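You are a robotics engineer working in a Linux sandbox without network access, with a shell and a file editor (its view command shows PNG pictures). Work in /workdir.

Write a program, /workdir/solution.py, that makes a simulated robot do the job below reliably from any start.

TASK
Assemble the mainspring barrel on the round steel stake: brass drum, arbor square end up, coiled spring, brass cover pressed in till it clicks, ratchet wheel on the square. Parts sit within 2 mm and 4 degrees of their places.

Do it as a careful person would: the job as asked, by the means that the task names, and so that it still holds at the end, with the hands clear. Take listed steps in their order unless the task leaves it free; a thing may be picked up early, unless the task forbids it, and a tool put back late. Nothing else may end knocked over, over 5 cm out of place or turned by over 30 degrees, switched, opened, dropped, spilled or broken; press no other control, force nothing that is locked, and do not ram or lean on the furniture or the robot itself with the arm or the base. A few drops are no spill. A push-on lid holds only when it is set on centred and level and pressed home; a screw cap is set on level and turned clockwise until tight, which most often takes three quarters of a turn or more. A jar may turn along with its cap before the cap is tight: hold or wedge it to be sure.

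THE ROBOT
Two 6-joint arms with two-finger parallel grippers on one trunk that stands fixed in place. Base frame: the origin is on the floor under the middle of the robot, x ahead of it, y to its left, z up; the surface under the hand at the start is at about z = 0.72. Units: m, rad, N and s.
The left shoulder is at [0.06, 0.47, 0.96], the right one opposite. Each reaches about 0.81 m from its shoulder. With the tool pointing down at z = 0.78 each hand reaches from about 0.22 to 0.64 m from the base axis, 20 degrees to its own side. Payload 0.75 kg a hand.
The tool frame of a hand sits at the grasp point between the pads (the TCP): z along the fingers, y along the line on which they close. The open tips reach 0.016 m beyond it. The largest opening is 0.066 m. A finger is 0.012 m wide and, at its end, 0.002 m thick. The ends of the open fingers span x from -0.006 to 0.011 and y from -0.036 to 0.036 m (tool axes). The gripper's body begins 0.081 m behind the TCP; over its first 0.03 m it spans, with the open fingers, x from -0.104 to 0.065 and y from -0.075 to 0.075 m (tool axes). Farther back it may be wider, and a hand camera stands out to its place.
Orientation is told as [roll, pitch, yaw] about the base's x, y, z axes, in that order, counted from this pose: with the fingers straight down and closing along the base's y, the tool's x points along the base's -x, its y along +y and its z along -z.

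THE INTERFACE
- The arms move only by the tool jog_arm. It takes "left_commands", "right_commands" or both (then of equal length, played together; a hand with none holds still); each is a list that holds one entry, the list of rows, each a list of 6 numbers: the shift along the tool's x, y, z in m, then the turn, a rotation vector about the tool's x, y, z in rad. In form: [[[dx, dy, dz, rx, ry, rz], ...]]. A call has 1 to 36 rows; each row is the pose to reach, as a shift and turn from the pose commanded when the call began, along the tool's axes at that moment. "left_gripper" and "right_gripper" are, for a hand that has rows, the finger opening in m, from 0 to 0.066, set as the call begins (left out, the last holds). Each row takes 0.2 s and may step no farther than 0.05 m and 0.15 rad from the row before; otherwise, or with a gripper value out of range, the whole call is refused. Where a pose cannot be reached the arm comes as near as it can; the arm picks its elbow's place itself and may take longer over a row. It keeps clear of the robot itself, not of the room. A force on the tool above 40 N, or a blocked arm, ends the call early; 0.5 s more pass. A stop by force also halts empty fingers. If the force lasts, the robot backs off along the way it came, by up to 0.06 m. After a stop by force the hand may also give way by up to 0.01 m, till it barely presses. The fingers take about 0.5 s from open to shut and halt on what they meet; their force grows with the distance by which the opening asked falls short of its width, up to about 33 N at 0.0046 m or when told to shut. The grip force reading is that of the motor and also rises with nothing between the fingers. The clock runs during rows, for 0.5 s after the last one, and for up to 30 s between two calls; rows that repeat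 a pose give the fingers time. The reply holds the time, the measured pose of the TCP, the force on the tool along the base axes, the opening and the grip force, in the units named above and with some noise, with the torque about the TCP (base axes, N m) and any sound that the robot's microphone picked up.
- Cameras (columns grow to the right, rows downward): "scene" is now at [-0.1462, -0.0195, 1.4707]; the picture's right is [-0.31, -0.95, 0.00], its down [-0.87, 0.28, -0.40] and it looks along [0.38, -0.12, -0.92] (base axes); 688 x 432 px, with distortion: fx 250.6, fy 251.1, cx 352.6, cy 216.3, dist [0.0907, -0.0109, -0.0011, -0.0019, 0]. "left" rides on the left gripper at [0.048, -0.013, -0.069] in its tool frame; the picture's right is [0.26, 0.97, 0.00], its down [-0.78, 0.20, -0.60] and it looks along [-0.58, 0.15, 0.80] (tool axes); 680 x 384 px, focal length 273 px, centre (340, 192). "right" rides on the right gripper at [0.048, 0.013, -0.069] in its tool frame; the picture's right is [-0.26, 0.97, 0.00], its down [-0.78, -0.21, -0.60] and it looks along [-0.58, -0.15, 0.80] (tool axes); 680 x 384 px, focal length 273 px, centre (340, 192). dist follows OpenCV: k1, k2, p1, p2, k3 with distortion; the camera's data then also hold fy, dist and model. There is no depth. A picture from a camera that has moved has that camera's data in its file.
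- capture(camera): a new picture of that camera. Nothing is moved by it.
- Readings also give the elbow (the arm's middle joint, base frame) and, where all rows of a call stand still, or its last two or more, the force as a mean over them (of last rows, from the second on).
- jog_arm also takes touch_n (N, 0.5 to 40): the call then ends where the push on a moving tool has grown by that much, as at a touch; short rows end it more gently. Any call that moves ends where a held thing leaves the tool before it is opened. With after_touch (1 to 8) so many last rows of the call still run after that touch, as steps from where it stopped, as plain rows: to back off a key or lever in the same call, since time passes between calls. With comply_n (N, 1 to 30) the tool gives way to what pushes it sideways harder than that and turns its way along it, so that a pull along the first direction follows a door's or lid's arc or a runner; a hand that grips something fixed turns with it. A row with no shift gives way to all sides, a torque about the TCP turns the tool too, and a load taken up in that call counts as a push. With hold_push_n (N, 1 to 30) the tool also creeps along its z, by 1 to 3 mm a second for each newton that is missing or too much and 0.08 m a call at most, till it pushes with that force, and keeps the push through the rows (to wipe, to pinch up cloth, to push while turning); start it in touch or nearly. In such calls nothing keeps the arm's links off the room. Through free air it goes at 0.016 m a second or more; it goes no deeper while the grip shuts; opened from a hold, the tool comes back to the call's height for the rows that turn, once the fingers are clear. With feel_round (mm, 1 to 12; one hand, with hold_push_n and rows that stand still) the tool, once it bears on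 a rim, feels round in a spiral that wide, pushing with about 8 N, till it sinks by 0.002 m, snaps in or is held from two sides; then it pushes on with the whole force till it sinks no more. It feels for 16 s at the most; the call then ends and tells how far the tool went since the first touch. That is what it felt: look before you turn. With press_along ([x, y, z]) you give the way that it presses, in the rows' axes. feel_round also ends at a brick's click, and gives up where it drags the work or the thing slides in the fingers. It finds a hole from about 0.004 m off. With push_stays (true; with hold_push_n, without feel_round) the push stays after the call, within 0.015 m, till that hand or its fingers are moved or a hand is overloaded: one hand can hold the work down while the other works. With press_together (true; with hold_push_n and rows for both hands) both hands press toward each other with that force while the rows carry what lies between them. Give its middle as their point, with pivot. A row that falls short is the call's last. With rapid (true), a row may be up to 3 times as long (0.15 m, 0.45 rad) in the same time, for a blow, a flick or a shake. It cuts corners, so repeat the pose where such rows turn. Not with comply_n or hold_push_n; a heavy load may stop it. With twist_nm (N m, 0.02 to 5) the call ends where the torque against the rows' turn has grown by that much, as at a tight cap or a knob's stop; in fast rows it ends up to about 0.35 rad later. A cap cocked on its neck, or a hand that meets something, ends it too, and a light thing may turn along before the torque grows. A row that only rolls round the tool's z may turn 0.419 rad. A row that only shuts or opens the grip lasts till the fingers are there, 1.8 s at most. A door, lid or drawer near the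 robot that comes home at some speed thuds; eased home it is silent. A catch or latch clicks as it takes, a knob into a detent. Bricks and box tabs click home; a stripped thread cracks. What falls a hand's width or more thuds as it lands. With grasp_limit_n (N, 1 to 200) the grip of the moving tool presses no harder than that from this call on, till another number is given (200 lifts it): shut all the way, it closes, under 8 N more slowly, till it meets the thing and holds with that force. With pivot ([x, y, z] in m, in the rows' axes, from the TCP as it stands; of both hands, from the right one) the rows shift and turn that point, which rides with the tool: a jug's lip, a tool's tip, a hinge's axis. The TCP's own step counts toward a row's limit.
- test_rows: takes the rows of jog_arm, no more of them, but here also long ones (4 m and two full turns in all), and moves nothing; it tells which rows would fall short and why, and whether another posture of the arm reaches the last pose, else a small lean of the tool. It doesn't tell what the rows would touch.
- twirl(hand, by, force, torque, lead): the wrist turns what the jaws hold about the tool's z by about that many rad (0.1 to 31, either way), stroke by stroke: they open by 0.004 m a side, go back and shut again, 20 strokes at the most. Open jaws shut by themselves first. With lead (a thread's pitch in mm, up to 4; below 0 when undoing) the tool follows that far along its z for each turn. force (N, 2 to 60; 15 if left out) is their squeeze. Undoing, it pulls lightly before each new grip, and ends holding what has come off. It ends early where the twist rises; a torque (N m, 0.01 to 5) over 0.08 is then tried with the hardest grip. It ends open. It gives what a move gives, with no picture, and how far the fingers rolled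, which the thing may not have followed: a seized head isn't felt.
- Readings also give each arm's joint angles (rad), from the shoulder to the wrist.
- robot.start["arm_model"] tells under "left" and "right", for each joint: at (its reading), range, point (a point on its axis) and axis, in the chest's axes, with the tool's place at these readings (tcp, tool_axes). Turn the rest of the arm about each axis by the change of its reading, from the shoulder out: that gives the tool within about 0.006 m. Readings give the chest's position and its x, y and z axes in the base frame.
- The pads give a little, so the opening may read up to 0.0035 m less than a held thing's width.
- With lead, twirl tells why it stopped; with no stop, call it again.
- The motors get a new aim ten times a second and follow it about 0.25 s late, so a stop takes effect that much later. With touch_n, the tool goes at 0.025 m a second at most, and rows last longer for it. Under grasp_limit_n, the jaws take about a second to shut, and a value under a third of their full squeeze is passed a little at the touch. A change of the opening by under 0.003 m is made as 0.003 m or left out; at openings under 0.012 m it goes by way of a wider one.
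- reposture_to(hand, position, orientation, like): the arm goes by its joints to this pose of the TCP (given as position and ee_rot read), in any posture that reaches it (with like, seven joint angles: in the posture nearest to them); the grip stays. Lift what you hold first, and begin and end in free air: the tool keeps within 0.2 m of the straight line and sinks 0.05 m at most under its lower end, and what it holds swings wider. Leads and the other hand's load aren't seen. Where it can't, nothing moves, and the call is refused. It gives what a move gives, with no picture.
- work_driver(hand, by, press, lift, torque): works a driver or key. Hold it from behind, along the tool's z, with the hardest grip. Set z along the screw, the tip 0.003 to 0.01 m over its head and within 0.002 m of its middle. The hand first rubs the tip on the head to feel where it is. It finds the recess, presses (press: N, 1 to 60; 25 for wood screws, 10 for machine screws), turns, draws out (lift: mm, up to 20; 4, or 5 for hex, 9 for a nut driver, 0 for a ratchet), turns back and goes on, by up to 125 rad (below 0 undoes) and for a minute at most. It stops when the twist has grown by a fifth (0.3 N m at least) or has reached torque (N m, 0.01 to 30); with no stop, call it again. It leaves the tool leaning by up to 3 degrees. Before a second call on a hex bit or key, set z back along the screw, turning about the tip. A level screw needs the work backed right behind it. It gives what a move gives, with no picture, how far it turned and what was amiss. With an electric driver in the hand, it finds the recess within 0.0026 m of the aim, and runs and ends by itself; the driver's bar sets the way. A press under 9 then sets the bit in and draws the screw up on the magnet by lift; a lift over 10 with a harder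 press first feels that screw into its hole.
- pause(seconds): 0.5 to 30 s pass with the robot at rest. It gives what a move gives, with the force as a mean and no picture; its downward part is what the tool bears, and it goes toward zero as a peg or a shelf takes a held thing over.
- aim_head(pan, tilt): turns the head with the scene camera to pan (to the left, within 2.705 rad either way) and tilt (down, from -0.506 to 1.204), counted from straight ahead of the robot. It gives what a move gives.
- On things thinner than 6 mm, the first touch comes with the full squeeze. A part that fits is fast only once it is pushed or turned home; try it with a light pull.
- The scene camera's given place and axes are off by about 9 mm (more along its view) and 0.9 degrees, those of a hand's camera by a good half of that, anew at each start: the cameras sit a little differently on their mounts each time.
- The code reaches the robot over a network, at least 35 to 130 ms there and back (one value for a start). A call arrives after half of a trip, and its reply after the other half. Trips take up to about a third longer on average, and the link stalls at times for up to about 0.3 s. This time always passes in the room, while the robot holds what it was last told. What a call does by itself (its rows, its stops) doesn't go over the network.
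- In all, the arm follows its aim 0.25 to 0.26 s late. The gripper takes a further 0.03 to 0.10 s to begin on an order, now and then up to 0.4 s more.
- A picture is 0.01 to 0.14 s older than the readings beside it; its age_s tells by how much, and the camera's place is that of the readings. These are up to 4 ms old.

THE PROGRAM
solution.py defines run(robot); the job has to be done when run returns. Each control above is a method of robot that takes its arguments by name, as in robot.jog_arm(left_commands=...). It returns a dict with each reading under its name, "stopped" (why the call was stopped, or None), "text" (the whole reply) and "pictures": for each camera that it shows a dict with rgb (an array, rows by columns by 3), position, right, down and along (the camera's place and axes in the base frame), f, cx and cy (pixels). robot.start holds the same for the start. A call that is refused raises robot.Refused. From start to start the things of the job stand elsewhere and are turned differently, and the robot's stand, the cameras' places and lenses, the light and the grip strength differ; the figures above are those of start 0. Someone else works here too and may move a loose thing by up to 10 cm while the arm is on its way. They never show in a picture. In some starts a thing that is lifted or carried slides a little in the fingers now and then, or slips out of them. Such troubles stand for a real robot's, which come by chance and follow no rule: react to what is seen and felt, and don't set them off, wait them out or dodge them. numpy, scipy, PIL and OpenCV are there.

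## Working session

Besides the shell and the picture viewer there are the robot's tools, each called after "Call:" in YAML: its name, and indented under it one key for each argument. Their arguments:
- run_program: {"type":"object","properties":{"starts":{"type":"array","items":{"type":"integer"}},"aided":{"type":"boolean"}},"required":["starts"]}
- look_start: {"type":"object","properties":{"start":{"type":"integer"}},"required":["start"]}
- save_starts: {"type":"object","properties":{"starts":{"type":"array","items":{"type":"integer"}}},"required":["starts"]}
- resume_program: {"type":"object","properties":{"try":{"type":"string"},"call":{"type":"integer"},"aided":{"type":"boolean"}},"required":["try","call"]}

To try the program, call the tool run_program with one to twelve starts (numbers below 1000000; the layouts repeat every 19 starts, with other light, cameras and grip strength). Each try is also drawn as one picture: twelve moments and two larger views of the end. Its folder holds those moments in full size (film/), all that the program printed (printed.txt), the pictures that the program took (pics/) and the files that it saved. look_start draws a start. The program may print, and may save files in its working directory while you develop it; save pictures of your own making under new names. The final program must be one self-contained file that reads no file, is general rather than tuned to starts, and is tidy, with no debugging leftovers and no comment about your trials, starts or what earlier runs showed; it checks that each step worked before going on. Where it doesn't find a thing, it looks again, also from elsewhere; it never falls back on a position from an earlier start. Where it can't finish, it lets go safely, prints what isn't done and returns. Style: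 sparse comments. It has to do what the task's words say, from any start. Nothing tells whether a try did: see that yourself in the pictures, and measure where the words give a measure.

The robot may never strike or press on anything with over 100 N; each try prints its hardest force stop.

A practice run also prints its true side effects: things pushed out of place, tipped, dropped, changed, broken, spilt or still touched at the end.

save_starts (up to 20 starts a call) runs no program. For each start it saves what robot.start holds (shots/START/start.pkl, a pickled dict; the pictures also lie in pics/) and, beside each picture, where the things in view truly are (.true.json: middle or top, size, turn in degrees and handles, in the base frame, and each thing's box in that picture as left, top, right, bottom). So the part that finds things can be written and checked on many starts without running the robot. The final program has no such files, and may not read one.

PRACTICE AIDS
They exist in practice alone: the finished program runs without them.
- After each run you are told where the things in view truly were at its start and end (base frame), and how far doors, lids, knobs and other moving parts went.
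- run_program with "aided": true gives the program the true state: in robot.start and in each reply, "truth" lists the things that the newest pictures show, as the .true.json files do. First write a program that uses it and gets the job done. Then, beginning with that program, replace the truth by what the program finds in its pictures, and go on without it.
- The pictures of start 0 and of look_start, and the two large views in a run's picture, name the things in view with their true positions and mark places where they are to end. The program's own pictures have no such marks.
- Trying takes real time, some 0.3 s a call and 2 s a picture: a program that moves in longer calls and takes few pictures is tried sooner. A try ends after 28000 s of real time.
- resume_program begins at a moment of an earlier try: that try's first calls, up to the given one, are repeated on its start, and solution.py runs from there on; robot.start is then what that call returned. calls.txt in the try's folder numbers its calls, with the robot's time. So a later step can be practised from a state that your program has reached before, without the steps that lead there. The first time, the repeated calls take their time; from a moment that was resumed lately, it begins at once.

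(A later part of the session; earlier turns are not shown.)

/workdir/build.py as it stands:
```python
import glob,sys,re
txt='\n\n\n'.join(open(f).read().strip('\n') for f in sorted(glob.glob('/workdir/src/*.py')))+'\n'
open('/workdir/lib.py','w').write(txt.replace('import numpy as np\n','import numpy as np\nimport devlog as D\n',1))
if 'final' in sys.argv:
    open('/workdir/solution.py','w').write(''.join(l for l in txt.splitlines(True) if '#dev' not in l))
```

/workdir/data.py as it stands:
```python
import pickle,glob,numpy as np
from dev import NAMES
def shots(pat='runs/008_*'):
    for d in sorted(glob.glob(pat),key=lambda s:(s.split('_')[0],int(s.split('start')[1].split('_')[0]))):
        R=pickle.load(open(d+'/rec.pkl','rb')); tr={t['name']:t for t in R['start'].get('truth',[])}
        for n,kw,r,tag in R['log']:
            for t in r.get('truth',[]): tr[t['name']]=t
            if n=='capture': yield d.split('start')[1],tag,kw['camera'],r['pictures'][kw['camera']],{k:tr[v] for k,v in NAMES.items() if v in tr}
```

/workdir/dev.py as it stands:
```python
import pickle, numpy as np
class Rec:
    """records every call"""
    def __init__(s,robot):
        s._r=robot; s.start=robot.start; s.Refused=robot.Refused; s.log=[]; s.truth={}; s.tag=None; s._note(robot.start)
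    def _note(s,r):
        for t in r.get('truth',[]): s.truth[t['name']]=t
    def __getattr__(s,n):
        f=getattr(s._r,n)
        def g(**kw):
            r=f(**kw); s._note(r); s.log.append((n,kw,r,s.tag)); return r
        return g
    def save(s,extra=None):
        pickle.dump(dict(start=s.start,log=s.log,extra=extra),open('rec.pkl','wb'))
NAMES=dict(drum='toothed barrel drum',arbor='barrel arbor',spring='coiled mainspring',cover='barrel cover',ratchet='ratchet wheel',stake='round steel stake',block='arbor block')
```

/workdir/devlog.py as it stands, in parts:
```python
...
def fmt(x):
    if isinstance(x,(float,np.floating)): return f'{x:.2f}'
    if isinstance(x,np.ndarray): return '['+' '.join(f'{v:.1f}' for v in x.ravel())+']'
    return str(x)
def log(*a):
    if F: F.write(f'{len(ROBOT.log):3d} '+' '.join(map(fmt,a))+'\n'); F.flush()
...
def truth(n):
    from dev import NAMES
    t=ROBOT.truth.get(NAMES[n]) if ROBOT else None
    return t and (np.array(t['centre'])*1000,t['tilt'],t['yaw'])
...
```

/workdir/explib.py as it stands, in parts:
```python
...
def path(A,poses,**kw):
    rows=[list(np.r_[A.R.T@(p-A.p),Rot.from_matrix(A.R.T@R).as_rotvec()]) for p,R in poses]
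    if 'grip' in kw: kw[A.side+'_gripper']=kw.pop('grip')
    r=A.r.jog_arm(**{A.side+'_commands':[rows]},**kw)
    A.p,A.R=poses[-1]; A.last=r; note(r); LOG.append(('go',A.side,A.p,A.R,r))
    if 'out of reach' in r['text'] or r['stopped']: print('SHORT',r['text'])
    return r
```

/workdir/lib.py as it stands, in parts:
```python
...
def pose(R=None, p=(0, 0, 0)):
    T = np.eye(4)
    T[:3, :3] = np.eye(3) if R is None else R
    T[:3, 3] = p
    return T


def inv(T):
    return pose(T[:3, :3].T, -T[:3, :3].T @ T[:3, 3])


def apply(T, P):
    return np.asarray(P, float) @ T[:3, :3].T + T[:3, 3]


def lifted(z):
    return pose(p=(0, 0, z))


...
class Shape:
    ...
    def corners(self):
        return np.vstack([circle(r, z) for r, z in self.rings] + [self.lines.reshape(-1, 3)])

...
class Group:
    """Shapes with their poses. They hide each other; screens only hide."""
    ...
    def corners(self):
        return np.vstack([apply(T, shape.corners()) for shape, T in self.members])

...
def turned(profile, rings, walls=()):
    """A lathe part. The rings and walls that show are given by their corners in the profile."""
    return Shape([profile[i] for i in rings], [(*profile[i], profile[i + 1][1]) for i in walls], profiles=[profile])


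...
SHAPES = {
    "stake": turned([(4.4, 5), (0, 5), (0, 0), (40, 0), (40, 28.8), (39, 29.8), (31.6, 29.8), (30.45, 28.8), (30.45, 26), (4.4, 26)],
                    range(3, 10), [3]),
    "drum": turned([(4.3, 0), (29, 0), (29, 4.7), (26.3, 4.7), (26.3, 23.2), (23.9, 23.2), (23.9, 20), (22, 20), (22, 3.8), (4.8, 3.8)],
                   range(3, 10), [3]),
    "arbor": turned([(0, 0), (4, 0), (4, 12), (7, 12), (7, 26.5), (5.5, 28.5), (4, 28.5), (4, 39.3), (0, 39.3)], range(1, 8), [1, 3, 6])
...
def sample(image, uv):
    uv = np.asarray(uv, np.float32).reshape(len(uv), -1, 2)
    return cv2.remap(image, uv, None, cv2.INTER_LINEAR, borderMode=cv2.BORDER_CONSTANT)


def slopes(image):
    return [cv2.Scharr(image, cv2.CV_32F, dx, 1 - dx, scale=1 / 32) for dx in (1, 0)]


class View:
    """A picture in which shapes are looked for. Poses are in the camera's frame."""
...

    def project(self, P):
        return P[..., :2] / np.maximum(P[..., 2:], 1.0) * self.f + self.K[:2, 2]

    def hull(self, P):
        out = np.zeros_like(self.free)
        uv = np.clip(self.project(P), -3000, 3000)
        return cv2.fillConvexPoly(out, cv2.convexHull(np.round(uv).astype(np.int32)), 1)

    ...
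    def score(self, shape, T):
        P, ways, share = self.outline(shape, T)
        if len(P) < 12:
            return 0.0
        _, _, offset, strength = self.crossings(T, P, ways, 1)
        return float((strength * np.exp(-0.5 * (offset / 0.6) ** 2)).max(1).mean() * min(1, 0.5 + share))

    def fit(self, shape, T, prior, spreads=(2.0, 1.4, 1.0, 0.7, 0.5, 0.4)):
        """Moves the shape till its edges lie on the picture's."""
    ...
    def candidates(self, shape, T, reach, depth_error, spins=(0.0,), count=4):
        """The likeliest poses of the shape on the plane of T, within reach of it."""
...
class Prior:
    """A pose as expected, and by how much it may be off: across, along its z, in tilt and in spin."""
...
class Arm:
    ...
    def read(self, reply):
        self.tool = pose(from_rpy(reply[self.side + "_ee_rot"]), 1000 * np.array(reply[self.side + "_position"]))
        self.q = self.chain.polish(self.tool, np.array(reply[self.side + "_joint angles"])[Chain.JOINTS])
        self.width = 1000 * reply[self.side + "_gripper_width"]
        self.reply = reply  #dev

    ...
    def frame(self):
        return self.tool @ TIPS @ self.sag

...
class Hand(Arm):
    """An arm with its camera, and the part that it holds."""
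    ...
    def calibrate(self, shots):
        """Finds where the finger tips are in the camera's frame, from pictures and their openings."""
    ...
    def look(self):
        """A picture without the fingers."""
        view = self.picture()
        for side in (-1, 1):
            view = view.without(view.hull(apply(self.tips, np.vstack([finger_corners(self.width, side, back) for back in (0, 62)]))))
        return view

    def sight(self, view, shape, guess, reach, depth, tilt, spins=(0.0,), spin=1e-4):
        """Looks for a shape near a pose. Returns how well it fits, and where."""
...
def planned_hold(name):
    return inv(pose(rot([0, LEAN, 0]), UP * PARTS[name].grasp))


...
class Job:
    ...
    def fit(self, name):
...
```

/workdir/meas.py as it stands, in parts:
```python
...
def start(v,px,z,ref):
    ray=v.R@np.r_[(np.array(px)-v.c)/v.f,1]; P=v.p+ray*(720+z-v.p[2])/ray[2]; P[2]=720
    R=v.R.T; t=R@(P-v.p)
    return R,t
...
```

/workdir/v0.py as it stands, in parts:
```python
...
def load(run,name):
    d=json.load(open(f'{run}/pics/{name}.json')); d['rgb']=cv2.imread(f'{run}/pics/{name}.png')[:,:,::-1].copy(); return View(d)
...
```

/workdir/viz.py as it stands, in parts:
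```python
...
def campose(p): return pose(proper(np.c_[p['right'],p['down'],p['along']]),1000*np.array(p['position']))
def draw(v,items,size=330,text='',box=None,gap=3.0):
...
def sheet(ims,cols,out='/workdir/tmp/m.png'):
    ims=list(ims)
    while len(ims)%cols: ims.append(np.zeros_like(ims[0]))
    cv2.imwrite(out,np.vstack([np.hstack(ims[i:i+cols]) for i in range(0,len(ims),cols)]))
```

```bash
cd /workdir; grep -v "  trim \[" runs/012_start16/log.txt | cut -c1-190 | sed -n '5,200p' | grep -v "^ *File\|^    \|Traceback"; echo; grep -v "  trim \[\|  sink" runs/012_start7/log.txt | cut -c1-170 | sed -n '/= spring/,$p' | grep -v "^ *File\|^    \|Traceback"
```

```text
 14 ===== drum
 15 yaw left 0.13 cost 0.00 [0.5 1.0 1.1 0.3 1.5 0.5]
 17 refind drum 0.67 d [2.1 -3.6 -0.7] sag [2.0 0.0 1.0] at [449.1 203.4 719.3]
 19 refind drum 0.64 d [-0.0 1.3 -0.5] sag [2.4 0.2 1.2] at [449.0 204.7 718.7]
 21 refind drum 0.67 d [0.1 0.5 0.1] sag [2.4 0.2 1.2] at [449.1 205.2 718.8]
 23 gripped 53.00 [-0.3 -0.8 12.1] 33.20
 26 held drum 0.60 [0.1 -0.8 12.0] tilt [-26.2 -0.0] w 53.00
 29 held drum 0.58 [0.1 -0.7 11.9] tilt [-26.4 0.0] w 53.00
 29 refind stake 0.48 d [-3.5 1.5 0.4] sag [2.1 0.1 1.1] at [422.0 98.0 720.2]
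 31 held drum 0.60 [0.1 -0.7 11.9] tilt [-26.3 0.0] w 53.00
 31 refind stake 0.51 d [0.1 -0.0 -0.2] sag [2.1 0.1 1.1] at [422.1 97.9 720.1]
 34   sink [-0.3 0.1 3.2] -1.55 lag [-0.4 11.4 13.9 -3.6 1.1 0.7]
 35   sink [0.4 -0.1 3.1] 1.96 lag [-0.7 3.9 15.8 -3.6 2.0 2.8]
 36   sink [0.4 -0.2 3.0] 3.04 lag [-1.7 4.1 11.3 -5.5 6.4 2.9]
 36 down [0.5 -0.2 25.8] lag [-1.7 4.1 11.3 -5.5 6.4 2.9] [-11.5, 9.1, 7.3]
 38   sink [0.4 -0.2 2.9] 2.86 lag [-2.2 5.6 -3.7 -4.1 8.9 2.4]
 38 end [0.4 -0.2 25.9] lag [-2.2 5.6 -3.7 -4.1 8.9 2.4] [-3.2, 5.1, 7.0]
 45 refind stake 0.62 d [0.8 -2.7 -0.4] sag [0.6 -0.2 0.4] at [422.9 95.2 719.7]
 45   seat drum 0.63 [0.5 0.1 26.5] tilt [-1.6 -0.3] spin -63.35 (array([420.,  99., 757.]), 0, -63.0)
 45 ===== arbor
 46 yaw left 0.13 cost 0.00 [0.5 0.6 1.8 0.3 1.1 0.4]
 48 refind arbor 0.60 d [1.3 -1.2 -0.7] sag [2.9 0.6 1.5] at [346.3 263.8 729.3]
 50 refind arbor 0.60 d [0.1 0.2 0.2] sag [2.7 0.8 1.4] at [346.4 264.0 729.5]
 52 refind arbor 0.63 d [0.6 0.1 -0.3] sag [2.3 0.7 1.2] at [347.0 264.2 729.3]
 54 gripped 12.50 [-0.0 -0.4 21.9] 32.50
 57 held arbor 0.51 [0.3 -0.4 22.5] tilt [-25.2 -0.0] w 12.50
 60 held arbor 0.52 [0.4 -0.5 22.7] tilt [-26.0 0.3] w 12.50
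 60 refind stake 0.61 d [-0.4 0.9 -0.3] sag [0.8 -0.1 0.4] at [422.6 96.2 719.4]
 63 held arbor 0.55 [0.4 -0.5 22.7] tilt [-25.5 -0.1] w 12.50
 63 refind stake 0.60 d [-0.1 1.1 -0.0] sag [0.8 -0.4 0.5] at [422.4 97.3 719.3]
 67   sink [1.1 -0.6 6.3] 1.17 lag [1.3 50.6 -2.5 -4.1 0.4 2.0]
 68   sink [0.2 -0.0 2.8] 1.54 lag [0.5 10.9 -8.4 -3.9 11.6 1.1]
 69   sink [0.1 0.1 2.6] 2.62 lag [-2.4 10.3 -9.8 -3.6 15.3 1.4]
 69 down [-0.0 0.1 25.3] lag [-2.4 10.3 -9.8 -3.6 15.3 1.4] [-1.1, 3.6, 5.9]
 71   sink [-0.8 0.7 5.9] -1.15 lag [-1.9 12.6 -2.2 -4.2 6.2 3.4]
 72   sink [-0.1 0.4 3.8] 0.27 lag [-2.2 11.1 -2.9 -3.8 7.8 4.9]
 73   sink [-0.2 0.4 3.0] 3.00 lag [-2.0 5.8 -3.7 -3.9 11.8 -0.5]
 73 end [-0.2 0.4 17.7] lag [-2.0 5.8 -3.7 -3.9 11.8 -0.5] [2.0, 1.5, 10.1]
 80 refind stake 0.59 d [0.5 -2.3 0.1] sag [0.4 -0.4 0.3] at [423.0 95.0 719.5]
 80   seat drum 0.62 [0.7 0.2 26.8] tilt [-1.7 -0.3] spin -63.33 (array([420.,  99., 757.]), 0, -64.0)
 80   seat arbor 0.55 [0.8 0.1 17.8] tilt [-2.8 -0.4] spin -91.79 (array([420., 100., 766.]), 0, -93.0)
 80 ===== spring
 88 yaw left 4.19 cost 0.00 [1.2 1.0 1.1 -0.3 1.4 -0.7]
 90 refind spring 0.71 d [-5.4 -1.4 -5.1] sag [-0.5 1.8 -0.1] at [277.6 41.6 714.9]
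 92 refind spring 0.59 d [2.9 -0.9 0.0] sag [0.5 1.6 0.3] at [280.4 40.7 714.9]
 94 refind spring 0.62 d [-0.0 -0.2 -0.2] sag [1.2 2.8 0.6] at [280.4 40.5 714.7]
 97 gripped 40.00 [-0.0 1.3 10.9] 32.50
100 held spring 0.54 [-0.7 1.0 13.5] tilt [-27.1 1.3] w 40.00
103 held spring 0.62 [-0.2 0.6 12.2] tilt [-26.5 0.2] w 40.00
103 refind stake 0.43 d [-0.6 -0.5 0.2] sag [0.4 -0.1 0.3] at [422.3 94.5 719.7]
106 held spring 0.60 [0.4 0.7 10.8] tilt [-25.0 3.6] w 40.00
106 refind stake 0.51 d [-0.1 1.9 -0.1] sag [0.7 -0.0 0.4] at [422.2 96.3 719.6]
114   trim end [-0.7 1.3 -1.5]
116   sink [0.2 1.6 3.6] -0.13 lag [-3.3 9.9 12.3 3.0 -3.9 -4.5]
117   sink [0.7 0.7 0.6] 0.58 lag [-4.6 9.4 11.7 5.4 -2.9 -6.4]
117 down [0.7 0.6 42.8] lag [-4.6 9.4 11.7 5.4 -2.9 -6.4] [-11.4, 6.9, 1.3]
119   sink [0.7 0.6 1.8] 1.77 lag [-3.3 9.3 7.3 2.3 0.5 -2.4]
119 end [0.7 0.6 42.8] lag [-3.3 9.3 7.3 2.3 0.5 -2.4] [-9.4, 8.1, 2.3]
126 refind stake 0.58 d [0.7 -1.4 -0.2] sag [0.5 -0.2 0.4] at [422.9 94.9 719.4]
126   seat drum 0.64 [1.2 0.6 26.9] tilt [-3.5 -1.6] spin -63.35 (array([420.,  99., 757.]), 0, -64.0)
126   seat arbor 0.44 [0.8 0.3 17.9] tilt [-2.6 -0.7] spin -90.36 (array([420., 100., 766.]), 0, -93.0)
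126   seat spring 0.74 [-0.3 -0.0 32.4] tilt [0.5 -0.2] spin 152.81 (array([420.,  99., 757.]), 0, 153.0)
126 ===== cover
127 yaw left 0.79 cost 0.00 [0.7 0.7 1.8 0.6 0.8 1.0]
129 refind cover 0.81 d [-1.4 0.8 2.1] sag [4.2 0.6 2.1] at [327.6 142.8 722.1]
131 refind cover 0.77 d [4.9 0.8 -1.3] sag [2.8 -0.2 1.4] at [332.5 143.6 720.8]
133 refind cover 0.78 d [-0.2 0.0 0.0] sag [2.7 -0.1 1.4] at [332.3 143.6 720.8]
135 gripped 14.70 [-0.1 -0.8 5.8] 33.40
138 held cover 0.62 [0.5 -0.5 6.4] tilt [-27.0 -0.7] w 14.70
141 held cover 0.76 [0.4 -0.5 6.3] tilt [-26.3 -0.4] w 14.70
141 refind stake 0.37 d [0.0 0.0 0.0] sag [2.7 -0.1 1.4] at [422.9 94.9 719.4]
143 held cover 0.76 [0.4 -0.5 6.4] tilt [-26.0 -0.4] w 14.70
143 refind stake 0.39 d [0.0 0.0 0.0] sag [2.7 -0.1 1.4] at [422.9 94.9 719.4]
148   sink [-1.1 0.3 3.2] -1.73 lag [-0.1 9.2 1.1 -1.1 -2.3 1.0]
149   sink [-0.4 0.5 -1.7] -2.92 lag [1.4 15.6 -6.3 0.1 2.4 4.2]
150   sink [-0.4 0.5 -1.5] -1.48 lag [1.4 55.7 -6.4 0.1 2.7 4.4]
150 down [-0.5 0.5 66.2] lag [1.4 55.7 -6.4 0.1 2.7 4.4] [4.3, -2.4, -4.3]
152   sink [-1.3 1.6 16.5] -2.75 lag [1.4 12.1 -0.6 -1.3 0.3 1.0]
153   sink [0.1 0.0 14.7] -0.70 lag [1.7 15.6 1.5 -4.6 8.6 1.4]
154   sink [-0.5 0.8 10.7] -0.84 lag [1.3 12.8 -8.5 -5.0 6.9 4.6]
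155   sink [-0.6 1.3 7.0] -0.69 lag [1.2 12.7 -8.9 -6.4 9.6 5.6]
156   sink [-0.8 0.8 5.4] 1.58 lag [-2.3 8.6 -8.0 -3.5 12.6 6.1]
157   sink [-0.5 0.7 5.3] 5.34 lag [-3.0 1.6 -7.3 -1.9 17.3 7.6]
157 end [-0.5 0.7 48.4] lag [-3.0 1.6 -7.3 -1.9 17.3 7.6] [-2.7, 3.6, 10.5]
158 press [-0.2 0.5 48.2] lag [-3.8 -3.3 -8.7 10.4 18.3 1.7] [-2.6, 5.0, 15.6]
159 press [0.4 0.7 47.3] lag [-2.0 -7.3 -12.0 13.8 18.6 6.8] [1.8, -0.5, 16.8]
160 TOLD ['heard: snap']
160 press [0.4 1.2 45.6] lag [-1.7 -12.5 -9.2 21.9 15.4 7.1] [-0.8, -0.2, 19.0]
161 press [0.4 1.3 45.4] lag [0.5 -18.6 -10.4 26.0 16.5 8.1] [-4.0, 3.5, 21.6]
162 press [0.5 1.4 45.3] lag [1.9 -22.2 -16.1 31.4 22.1 11.9] [-3.7, 1.2, 25.2]
163 press [0.6 1.4 45.1] lag [3.5 -28.5 -16.9 37.4 22.4 7.4] [-0.5, -0.8, 28.3]
164 press [0.8 1.4 44.9] lag [6.1 -33.9 -20.2 39.9 24.6 7.7] [1.8, -2.8, 31.1]
165 press [0.9 1.4 44.9] lag [7.2 -40.9 -19.6 46.6 24.2 8.7] [-0.1, -2.1, 33.7]
166 press [0.9 1.5 45.0] lag [8.8 -46.1 -23.0 51.5 27.7 9.6] [-2.9, -1.4, 35.0]
167 TOLD ['stops so far: 1, the hardest at 42 N', 'stopped in row 3 (left hand): the force on the tool passed its limit at 42 N (the readings are from after the stop); the commanded pose is 
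lib.Trouble: the left arm stopped short: stopped in row 3 (left hand): the force on the tool passed its limit at 42 N (the readings are from after the stop); the commanded pose is now the me

168 real 239.49

 91 ===== spring
 92 yaw left 1.05 cost 0.00 [1.1 1.1 1.0 0.5 0.9 1.8]
 94 refind spring 0.74 d [7.4 -7.1 11.9] sag [-5.8 -3.6 -3.1] at [297.4 -122.1 731.9]
 96 refind spring 0.60 d [-5.9 2.8 -0.8] sag [-4.1 -2.7 -2.2] at [291.5 -119.4 731.1]
 98 refind spring 0.62 d [-0.1 0.7 -0.7] sag [-3.5 -3.4 -1.9] at [291.4 -118.6 730.4]
102 gripped 41.20 [0.1 -0.4 9.9] 26.40
104 TOLD ['stopped in row 8 (left hand): the held thing left the tool; the commanded pose is now the measured one']
105 TROUBLE the left arm stopped short: stopped in row 8 (left hand): the held thing left the tool; the commanded pose is now the measured one
110 yaw left 1.18 cost 0.00 [1.0 1.1 0.9 0.6 0.9 2.0]
113 refind spring 0.72 d [11.0 -7.0 11.8] sag [-10.9 -2.8 -5.8] at [301.0 -122.0 731.8]
114 TOLD ['left hand out of reach, approached as far as the arm can: row 6 (row 6: joint 2 at its end (1 is at the shoulder); short by 0.006 m and 0.017 rad)']
115 TROUBLE the left arm stopped short: out of reach
120 yaw left 1.44 cost 0.00 [1.0 1.1 0.9 0.6 0.9 2.2]
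123 refind spring 0.65 d [16.9 -2.5 15.0] sag [-14.9 -3.7 -7.7] at [306.9 -117.5 735.0]
125 refind spring 0.47 d [-11.0 0.9 -4.2] sag [-14.4 -4.0 -7.4] at [295.9 -116.6 730.8]
127 refind spring 0.48 d [-8.6 1.7 -10.4] sag [-11.9 -4.9 -6.0] at [287.4 -114.9 720.4]
133   trim end [10.0 -0.7 11.7]
134 gripped 40.90 [0.1 9.5 20.4] 25.80
135 TOLD ['stopped in row 4 (left hand): the held thing left the tool; the commanded pose is now the measured one']
136 TROUBLE the left arm stopped short: stopped in row 4 (left hand): the held thing left the tool; the commanded pose is now the measured one
lib.Trouble: the spring is not in the fingers

142 real 202.48
```

```bash
cd /workdir; python3 -c "
import cv2; m=cv2.imread('runs/012_start16/fits.png'); print(m.shape); cv2.imwrite('tmp/m.png',m[440:,:])"
```

```text
(1100, 1760, 3)
```

View /workdir/tmp/m.png

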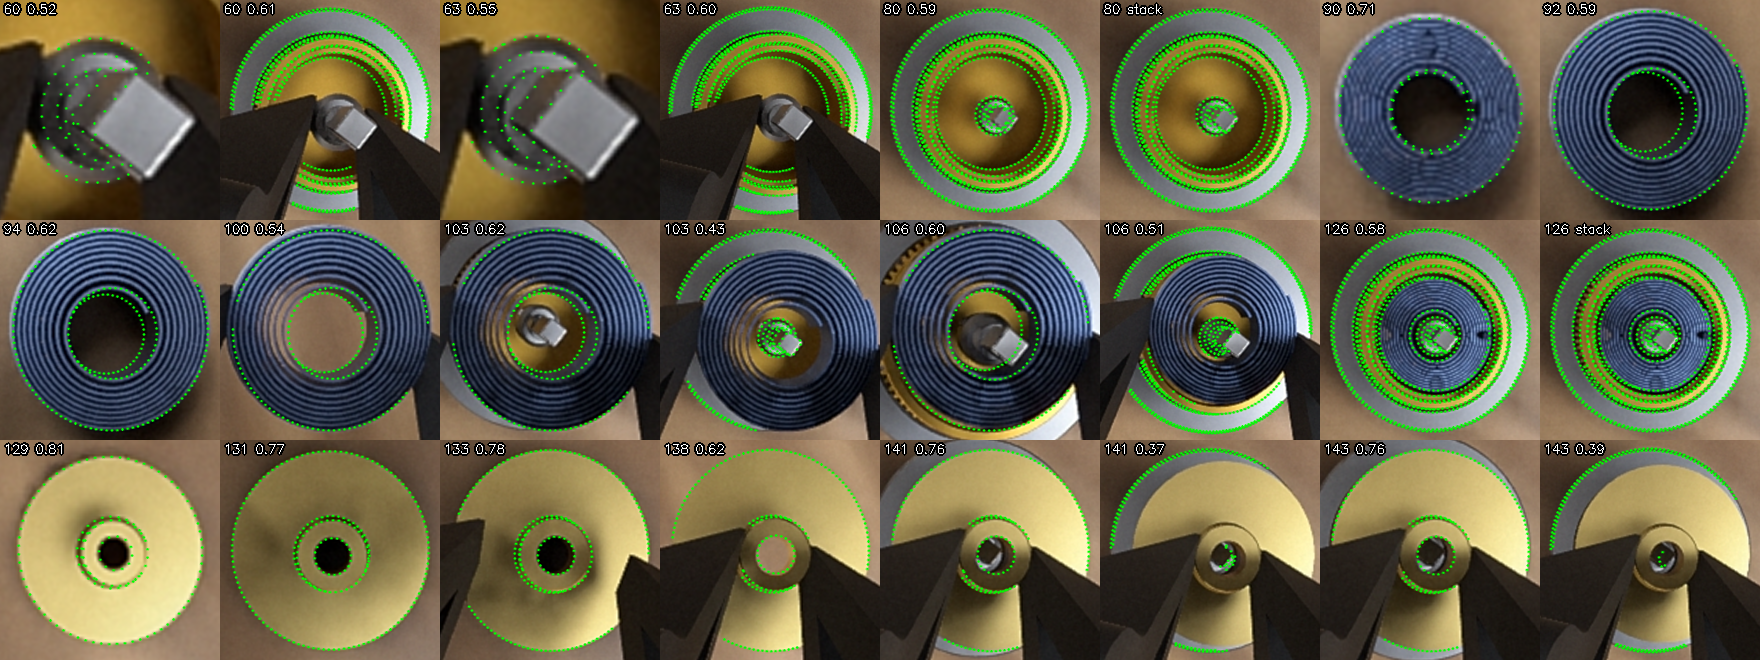

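```bash
cd /workdir; python3 - <<'E'
s=open('src/b3_view.py').read()
s=s.replace('''    def project(self, P):''','''    def softened(self, blur):
        new = copy.copy(self)
        new.levels = [cv2.GaussianBlur(level, (0, 0), blur / 2 ** i) for i, level in enumerate(self.levels)]
        new.gx, new.gy = slopes(new.levels[0])
        return new

    def project(self, P):''')
open('src/b3_view.py','w').write(s)
E
python3 build.py; cat > replay.py <<'E'
import pickle,numpy as np,re
from lib import *
import devlog as D
from viz import draw,sheet
class Fake:
    def __init__(s,run):
        s.R=pickle.load(open(f'/workdir/runs/{run}/rec.pkl','rb')); s.start=s.R['start']; s.log=s.R['log']; s.hands={}
    def hand(s,side):
        if side not in s.hands:
            h=Hand(s,side); shots=[(View(s.start['pictures'][side]),h.width)]
            for n,kw,r,t in s.log:
                if n=='capture' and kw['camera']==side and len(shots)<3:
                    h.read(r) if side+'_position' in r else None
                    shots.append((View(r['pictures'][side]),w))
                if side+'_gripper_width' in r: w=1000*r[side+'_gripper_width']
            h.calibrate(shots); s.hands[side]=h
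        return s.hands[side]
    def at(s,i):
        "state at the capture logged as call i"
        n,kw,r,t=s.log[i-1]; side=kw['camera']; h=s.hand(side)
        h.read([x[2] for x in s.log[:i] if side+'_position' in x[2]][-1]); s.capture=lambda camera:r
        s.truth={t['name']:t for x in [s.start]+[y[2] for y in s.log[:i]] for t in x.get('truth',[])}
        return h,h.look()
E
python3 - <<'E'
from replay import *
ims=[]
for run,calls in (('012_start16',(90,92,94,100,103,106)),('012_start7',(94,96,98)),('011_start7',())):
    F=Fake(run)
    for i in calls:
        h,v=F.at(i); sh=SHAPES['spring']
        if h.width<45: guess=h.frame@planned_hold('spring'); reach=4; depth=2.5; tilt=.04
        else:
            t=F.truth['coiled mainspring']; guess=pose(p=np.r_[1000*np.array(t['centre'][:2]),720]); reach=30; depth=12; tilt=.002
        o=f'{run} {i} '
        for blur in (0,1.0,1.5):
            u=v.softened(blur) if blur else v
            sc,W=h.sight(u,sh,guess,reach,depth,tilt); G=inv(h.frame)@W
            o+=f'| {sc:.2f} {D.fmt(inv(G)[:3,3])} {D.fmt(np.degrees(np.arcsin(G[:2,2])))}'
        ims.append(draw(v,[(sh,h.tips@G)],220,str(i)))
        print(o)
sheet(ims,5)
E
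```

```text
012_start16 90 | 0.68 [6.4 2.9 105.5] [-25.8 -0.5]| 0.60 [6.5 3.0 106.0] [-25.8 -0.5]| 0.55 [6.5 3.0 105.8] [-25.8 -0.5]
012_start16 92 | 0.58 [-3.5 1.1 24.2] [-23.7 0.3]| 0.52 [-3.3 1.2 23.9] [-23.7 0.3]| 0.47 [-3.3 1.1 23.7] [-23.7 0.2]
012_start16 94 | 0.60 [-0.6 -1.7 15.3] [-23.9 -0.6]| 0.57 [-0.5 -1.6 15.0] [-23.9 -0.6]| 0.51 [-0.6 -1.7 14.8] [-23.9 -0.6]
012_start16 100 | 0.63 [-0.3 -0.5 12.3] [-26.8 -0.0]| 0.54 [-0.2 -0.5 12.0] [-27.2 -0.8]| 0.50 [-0.2 -0.4 11.8] [-26.9 -2.3]
012_start16 103 | 0.61 [-0.3 -0.6 12.2] [-26.5 0.2]| 0.50 [-0.2 -0.6 11.9] [-26.8 -0.3]| 0.43 [-0.3 -0.4 11.9] [-26.6 -1.6]
012_start16 106 | 0.61 [-0.8 -0.2 10.8] [-24.9 3.6]| 0.44 [-0.1 -0.7 11.2] [-27.9 -0.6]| 0.37 [0.2 -0.3 9.7] [-30.2 -3.3]
012_start7 94 | 0.65 [2.7 7.4 87.3] [-29.0 -2.3]| 0.59 [2.7 7.4 87.3] [-29.0 -2.3]| 0.57 [2.7 7.4 87.3] [-29.0 -2.3]
012_start7 96 | 0.60 [9.3 -2.3 28.7] [-29.4 6.1]| 0.49 [9.3 -2.2 28.6] [-29.4 6.1]| 0.43 [9.4 -2.3 28.7] [-29.4 6.1]
012_start7 98 | 0.61 [1.7 -0.4 10.1] [-28.3 4.8]| 0.54 [1.5 -0.3 9.6] [-28.3 4.8]| 0.47 [1.4 -0.2 9.3] [-28.3 4.8]
```

View /workdir/tmp/m.png

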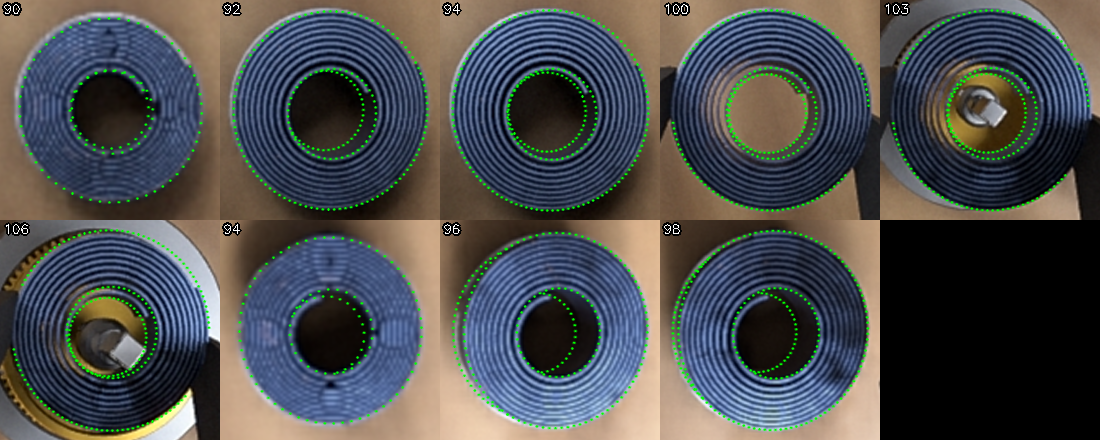

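```bash
cd /workdir; cat > surv.py <<'E'
from lib import *
from data import shots
from viz import campose,draw,sheet
import time,pickle,sys
import devlog as D
SH=dict(SHAPES); SH['ratchet']=turned([(3.2,0),(15.5,0),(15.5,3),(7.5,3),(7.5,11),(3.2,11)],[2,3,4,5],[3])
SH['block']=Group([(SHAPES['arbor'],lifted(10)),(SHAPES['block'],np.eye(4))])
out=[]; seen={}
for st,tag,cam,pic,tr in shots():
    if tag!='survey': continue
    seen[st,cam]=seen.get((st,cam),0)+1
    v=View(pic); C=campose(pic); t0=time.time()
    for n in ('stake','drum','block','spring','cover','ratchet'):
        sh=SH[n]; T0=inv(C)@pose(p=(420,C[1,3]*.5,720)); mid=sh.corners()[:,2].mean()
        sp=np.arange(8)*np.pi/16 if n=='block' else (0.,)
        cs=v.candidates(sh,T0,330,20,sp,6)
        for k,c in enumerate(cs):
            T=v.fit(sh,c,Prior(c,8,15,.02,.1 if n=='block' else 1e-4,mid)); sc=v.score(sh,T); W=C@T
            m=(v.hull(apply(T,sh.corners()))>0)
            col=np.median(v.rgb[m],0) if m.any() else np.zeros(3)
            d=np.linalg.norm(W[:2,3]-1000*np.array(tr[n]['centre'][:2])) if n in tr else -1
            out.append((st,cam,seen[st,cam],n,k,sc,d,W[:3,3],col))
    print(st,cam,round(time.time()-t0,1),end='; ',flush=True)
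pickle.dump(out,open('tmp/surv.pkl','wb'))
E
python3 surv.py; python3 - <<'E'
import pickle,numpy as np
O=pickle.load(open('/workdir/tmp/surv.pkl','rb'))
print()
for n in ('stake','drum','block','spring','cover','ratchet'):
    print(n)
    s=''
    for st in dict.fromkeys(o[0] for o in O):
        a=[o for o in O if o[0]==st and o[3]==n]
        t=[o for o in a if 0<=o[6]<35]; f=[o for o in a if o[6]>=35]
        s+=f" {st}:{len(t)} {max([o[5] for o in t],default=0):.2f}/{max([o[5] for o in f],default=0):.2f}"
    print(s)
    t=np.array([np.r_[o[8],o[7][2],o[6]] for o in O if o[3]==n and 0<=o[6]<35 and o[5]>.35]); S=t[:,:3].sum(1)
    for nm,x in (('warm',(t[:,0]-t[:,2])/S),('yel',(t[:,1]-(t[:,0]+t[:,2])/2)/S),('bri',S/765),('z',t[:,3]/1000),('d',t[:,4]/1000)): print('  ',nm,np.round(np.percentile(x,[0,10,50,90,100]),3),end='')
    print()
E
```

```text
1 left 4.6; 1 left 3.6; 1 right 4.8; 1 right 3.7; 2 left 4.7; 2 left 3.6; 2 right 4.8; 2 right 3.9; 4 left 5.0; 4 left 4.0; 4 right 5.1; 4 right 4.0; 6 left 5.1; 6 left 3.8; 6 right 4.9; 6 right 3.9; 7 left 4.9; 7 left 3.9; 7 right 5.1; 7 right 3.9; 10 left 4.9; 10 left 3.8; 10 right 4.9; 10 right 3.8; 11 left 5.0; 11 left 4.0; 11 right 5.1; 11 right 3.8; 15 left 4.7; 15 left 3.6; 15 right 4.6; 15 right 3.7; 17 left 4.6; 17 left 3.6; 17 right 4.6; 17 right 3.5; 22 left 4.5; 22 left 3.5; 22 right 4.6; 22 right 3.6; 24 left 4.8; 24 left 3.9; 24 right 4.9; 24 right 3.7; 28 left 4.7; 28 left 3.6; 28 right 4.6; 28 right 3.5; 
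stake
 1:2 0.71/0.57 2:5 0.59/0.28 4:3 0.59/0.26 6:4 0.47/0.21 7:6 0.63/0.30 10:3 0.40/0.28 11:3 0.63/0.30 15:4 0.57/0.26 17:8 0.60/0.27 22:5 0.58/0.37 24:5 0.67/0.32 28:4 0.65/0.30
   warm [-0.043 -0.04  -0.018  0.058  0.102]   yel [-0.024 -0.018 -0.012 -0.007  0.009]   bri [0.354 0.414 0.632 0.877 0.979]   z [0.685 0.707 0.717 0.727 0.762]   d [0.002 0.005 0.013 0.025 0.032]
drum
 1:3 0.55/0.33 2:5 0.42/0.33 4:4 0.45/0.30 6:4 0.48/0.37 7:1 0.30/0.34 10:5 0.46/0.32 11:2 0.40/0.40 15:5 0.36/0.33 17:2 0.50/0.36 22:1 0.38/0.41 24:5 0.43/0.36 28:3 0.47/0.33
   warm [0.114 0.21  0.326 0.439 0.447]   yel [0.011 0.019 0.043 0.055 0.057]   bri [0.281 0.341 0.452 0.656 0.856]   z [0.681 0.694 0.727 0.741 0.762]   d [0.004 0.007 0.012 0.023 0.032]
block
 1:5 0.64/0.34 2:2 0.56/0.46 4:5 0.47/0.33 6:5 0.78/0.38 7:2 0.49/0.44 10:6 0.69/0.41 11:5 0.64/0.37 15:4 0.56/0.27 17:3 0.68/0.46 22:2 0.56/0.41 24:2 0.64/0.33 28:5 0.65/0.31
   warm [0.    0.038 0.083 0.184 0.202]   yel [-0.043 -0.039 -0.029 -0.017 -0.012]   bri [0.318 0.367 0.432 0.687 0.775]   z [0.697 0.709 0.718 0.737 0.752]   d [0.003 0.008 0.014 0.029 0.032]
spring
 1:2 0.64/0.56 2:2 0.63/0.44 4:2 0.54/0.51 6:2 0.52/0.56 7:1 0.56/0.47 10:5 0.55/0.43 11:0 0.00/0.53 15:3 0.58/0.49 17:3 0.54/0.67 22:2 0.51/0.57 24:2 0.66/0.62 28:2 0.55/0.59
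   warm [-0.201 -0.174 -0.13  -0.072 -0.06 ]   yel [-0.059 -0.054 -0.039 -0.025  0.   ]   bri [0.132 0.179 0.301 0.529 0.788]   z [0.694 0.699 0.71  0.717 0.738]   d [0.001 0.003 0.013 0.023 0.029]
cover
 1:5 0.64/0.54 2:3 0.50/0.51 4:5 0.61/0.46 6:3 0.76/0.55 7:2 0.57/0.52 10:3 0.55/0.59 11:3 0.63/0.50 15:3 0.56/0.60 17:2 0.67/0.50 22:4 0.73/0.46 24:2 0.69/0.59 28:5 0.66/0.53
   warm [-0.017  0.03   0.183  0.235  0.259]   yel [-0.002  0.009  0.032  0.041  0.045]   bri [0.396 0.49  0.716 0.925 0.999]   z [0.693 0.702 0.715 0.73  0.739]   d [0.001 0.008 0.015 0.027 0.034]
ratchet
 1:3 0.69/0.27 2:2 0.71/0.43 4:3 0.65/0.25 6:2 0.71/0.47 7:1 0.52/0.45 10:3 0.66/0.37 11:2 0.64/0.25 15:3 0.62/0.46 17:3 0.63/0.32 22:3 0.73/0.33 24:2 0.60/0.54 28:3 0.65/0.47
   warm [-0.031 -0.007  0.005  0.049  0.06 ]   yel [-0.019 -0.014 -0.008 -0.001  0.005]   bri [0.307 0.496 0.722 0.99  0.999]   z [0.686 0.709 0.726 0.738 0.761]   d [0.002 0.007 0.014 0.029 0.032]
```

```bash
cd /workdir; python3 - <<'E'
from data import shots
import cv2,numpy as np
from viz import sheet
ims=[]
for st,tag,cam,pic,tr in shots():
    if tag=='survey' and st in('7','11'): ims.append(cv2.resize(pic['rgb'][:,:,::-1],None,fx=.62,fy=.62,interpolation=cv2.INTER_AREA))
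sheet(ims,4)
E
```

```text
(no output)
```

View /workdir/tmp/m.png

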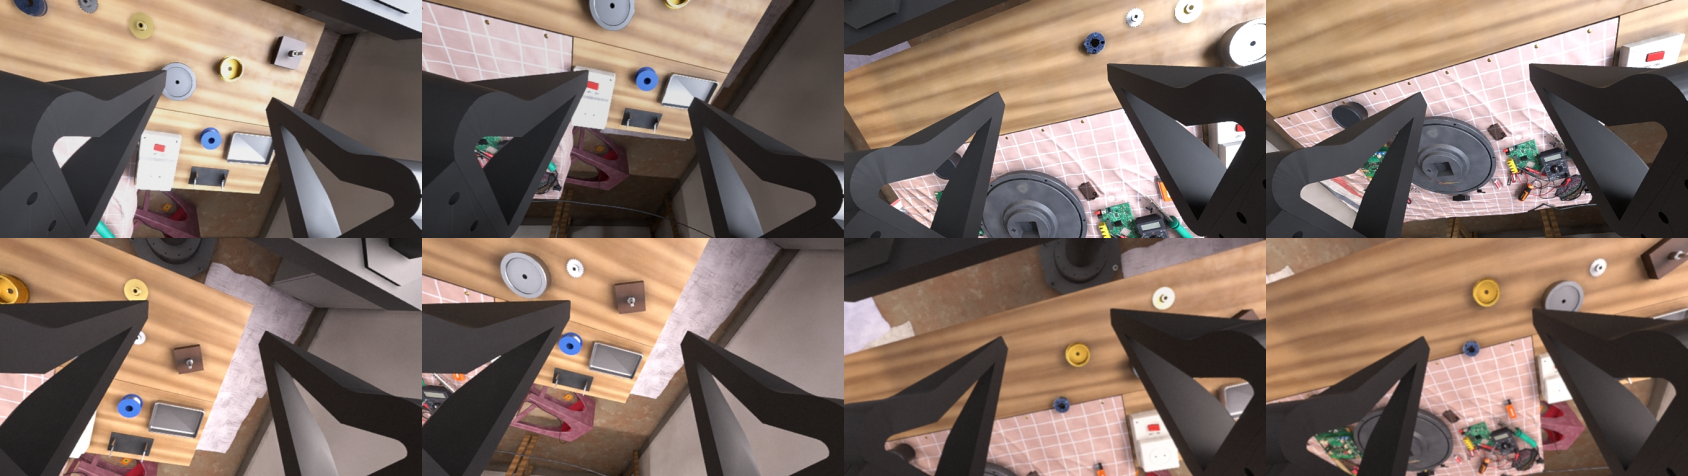

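```bash
cd /workdir; python3 - <<'E'
from data import shots
import cv2,numpy as np
from lib import *
from viz import sheet,campose
ims=[]
for st,tag,cam,pic,tr in shots():
    if tag=='scene':
        if len(ims)==0: print({k:v for k,v in pic.items() if k!='rgb'})
        C=inv(campose(pic)); K=np.array([[pic['f'],0,pic['cx']],[0,pic.get('fy',pic['f']),pic['cy']],[0,0,1]])
        x,y=np.meshgrid(np.arange(680,200,-1.9),np.arange(430,-370,-1.9),indexing='ij')
        P=apply(C,np.c_[x.ravel(),y.ravel(),np.full(x.size,730)])
        uv=cv2.projectPoints(P,np.zeros(3),np.zeros(3),K,np.array(pic['dist'],float))[0].reshape(*x.shape,2).astype(np.float32)
        ims.append(cv2.remap(pic['rgb'][:,:,::-1].copy(),uv,None,cv2.INTER_CUBIC))
sheet(ims,4)
E
```

```text
{'position': array([-0.12,  0.  ,  1.48]), 'right': array([ 0., -1.,  0.]), 'down': array([-0.81, -0.  , -0.58]), 'along': array([ 0.58,  0.  , -0.81]), 'f': 329.3, 'cx': 352.6, 'cy': 216.3, 'fy': 329.9, 'dist': array([ 0.09, -0.01, -0.  , -0.  ,  0.  ]), 'model': 'radial', 'age_s': 0.046}
```

View /workdir/tmp/m.png

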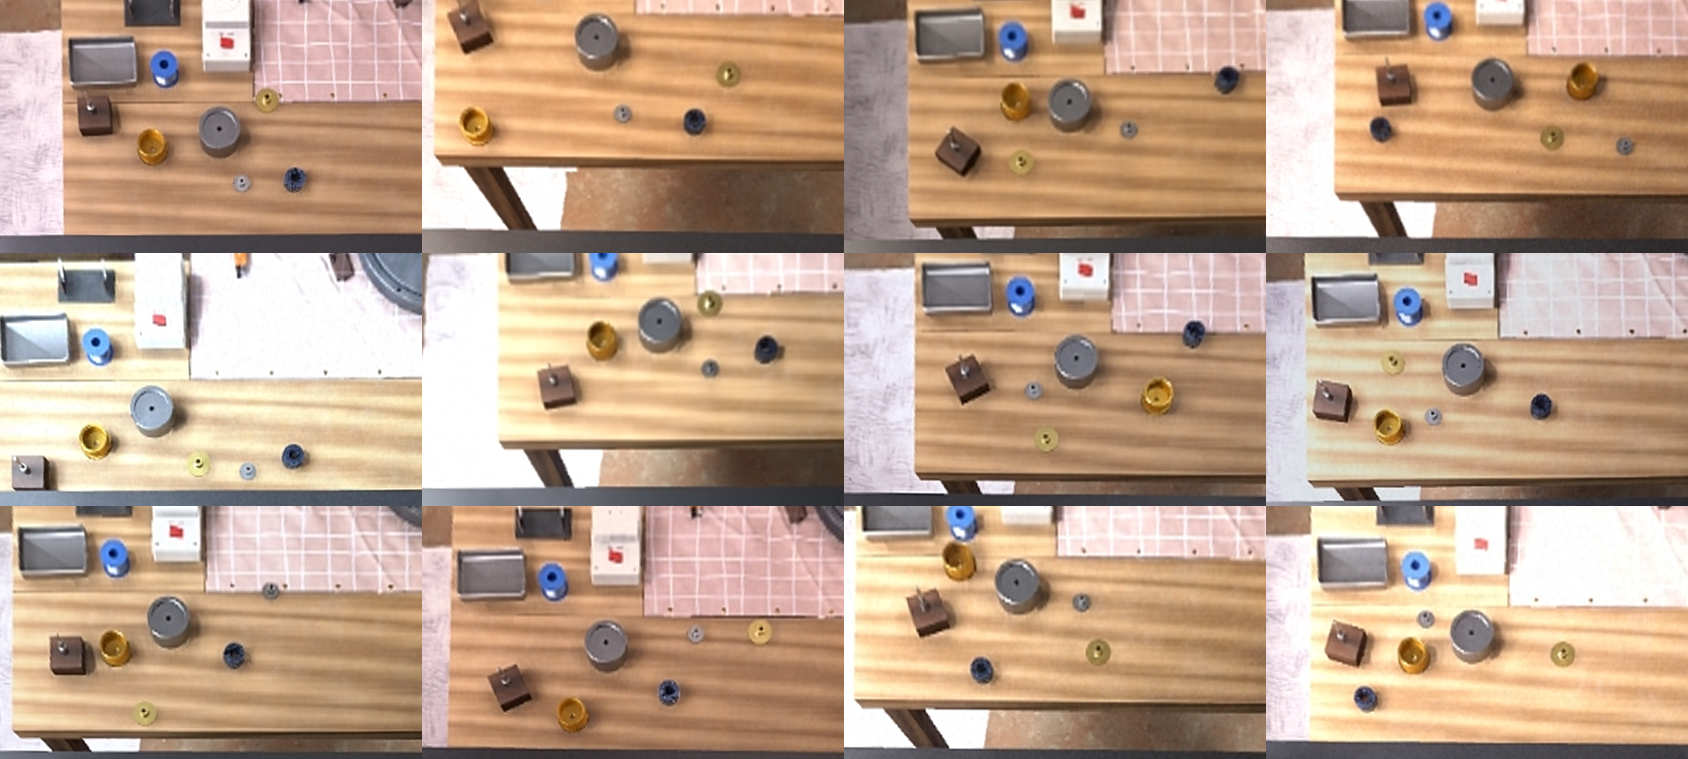

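```bash
cd /workdir; cat > scenes.py <<'E'
from data import shots
import cv2,numpy as np,pickle,json,glob,os
from dev import NAMES
def scenes():
    if os.path.exists('tmp/scenes.pkl'): return pickle.load(open('tmp/scenes.pkl','rb'))
    out=[(st,pic,tr) for st,tag,cam,pic,tr in shots() if tag=='scene']
    for s in range(19):
        S=pickle.load(open(f'shots/{s}/start.pkl','rb')); T={t['name']:t for t in json.load(open(f'shots/{s}/pics/000_scene.true.json'))['things']}
        out.append((f's{s}',S['pictures']['scene'],{k:T[v] for k,v in NAMES.items() if v in T}))
    pickle.dump(out,open('tmp/scenes.pkl','wb')); return out
E
python3 - <<'E'
from scenes import *
from lib import *
from viz import campose,sheet
np.set_printoptions(precision=3,suppress=True,linewidth=170)
St={}
for st,pic,tr in scenes():
    C=inv(campose(pic)); K=np.array([[pic['f'],0,pic['cx']-.5],[0,pic.get('fy',pic['f']),pic['cy']-.5],[0,0,1]])
    def px(P): return cv2.projectPoints(apply(C,P),np.zeros(3),np.zeros(3),K,np.array(pic['dist'],float))[0].reshape(-1,2)
    rgb=pic['rgb'].astype(np.float32)
    g=np.mgrid[300:600:10,-300:300:10].reshape(2,-1).T; base=np.median(sample(rgb,px(np.c_[g,np.full(len(g),720)])).reshape(-1,3),0)
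    St.setdefault('base',[]).append([(base[0]-base[2])/base.sum(),(base[1]-(base[0]+base[2])/2)/base.sum(),base.sum()/765])
    for n,t in tr.items():
        if n=='arbor' or 'box' not in t: continue
        x0,y0,x1,y1=t['box']; cx,cy=(x0+x1)/2,(y0+y1)/2; a=np.arange(16)*np.pi/8
        uv=np.vstack([np.c_[cx+k*(x1-x0)/2*np.cos(a),cy+k*(y1-y0)/2*np.sin(a)] for k in(.3,.45,.6)])-.5
        c=sample(rgb,uv).reshape(-1,3); s=c.sum(1)+30
        f=np.c_[(c[:,0]-c[:,2])/s,(c[:,1]-(c[:,0]+c[:,2])/2)/s,np.log(s/base.sum())]
        St.setdefault(n,[]).append(np.r_[np.median(f,0),f.std(0)])
for n,v in St.items():
    v=np.array(v); print(n,len(v)); print('  ',*[np.percentile(v[:,i],[0,10,50,90,100]) for i in range(3)], np.median(v[:,3:],0))
print(sorted(round(p['f']) for _,p,_ in scenes()))
E
```

```text
base 31
   [0.053 0.136 0.163 0.211 0.221] [-0.019 -0.009 -0.003  0.003  0.014] [0.481 0.558 0.626 0.77  0.924] []
drum 19
   [0.274 0.303 0.356 0.403 0.423] [0.015 0.021 0.036 0.043 0.06 ] [-0.695 -0.595 -0.33  -0.187 -0.115] [0.062 0.008 0.238]
spring 19
   [-0.165 -0.128 -0.101 -0.033  0.008] [-0.045 -0.044 -0.034 -0.03  -0.03 ] [-1.318 -1.061 -0.863 -0.662 -0.468] [0.036 0.009 0.328]
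cover 19
   [0.117 0.144 0.196 0.228 0.25 ] [0.028 0.029 0.038 0.041 0.048] [-0.43  -0.301 -0.052  0.123  0.132] [0.038 0.006 0.214]
ratchet 19
   [-0.045 -0.012  0.013  0.057  0.098] [-0.016 -0.013 -0.007 -0.003 -0.002] [-0.441 -0.438 -0.092  0.12   0.216] [0.012 0.002 0.174]
stake 19
   [-0.068 -0.029 -0.003  0.033  0.059] [-0.017 -0.014 -0.008 -0.004 -0.003] [-0.484 -0.387 -0.19  -0.07  -0.058] [0.018 0.002 0.07 ]
block 19
   [0.004 0.08  0.114 0.185 0.196] [-0.038 -0.035 -0.026 -0.021 -0.011] [-0.467 -0.425 -0.362 -0.235 -0.164] [0.036 0.006 0.216]
[242, 248, 248, 251, 251, 251, 254, 256, 256, 259, 261, 262, 268, 268, 274, 274, 284, 294, 297, 297, 309, 309, 317, 317, 324, 329, 329, 333, 334, 342, 346]
```

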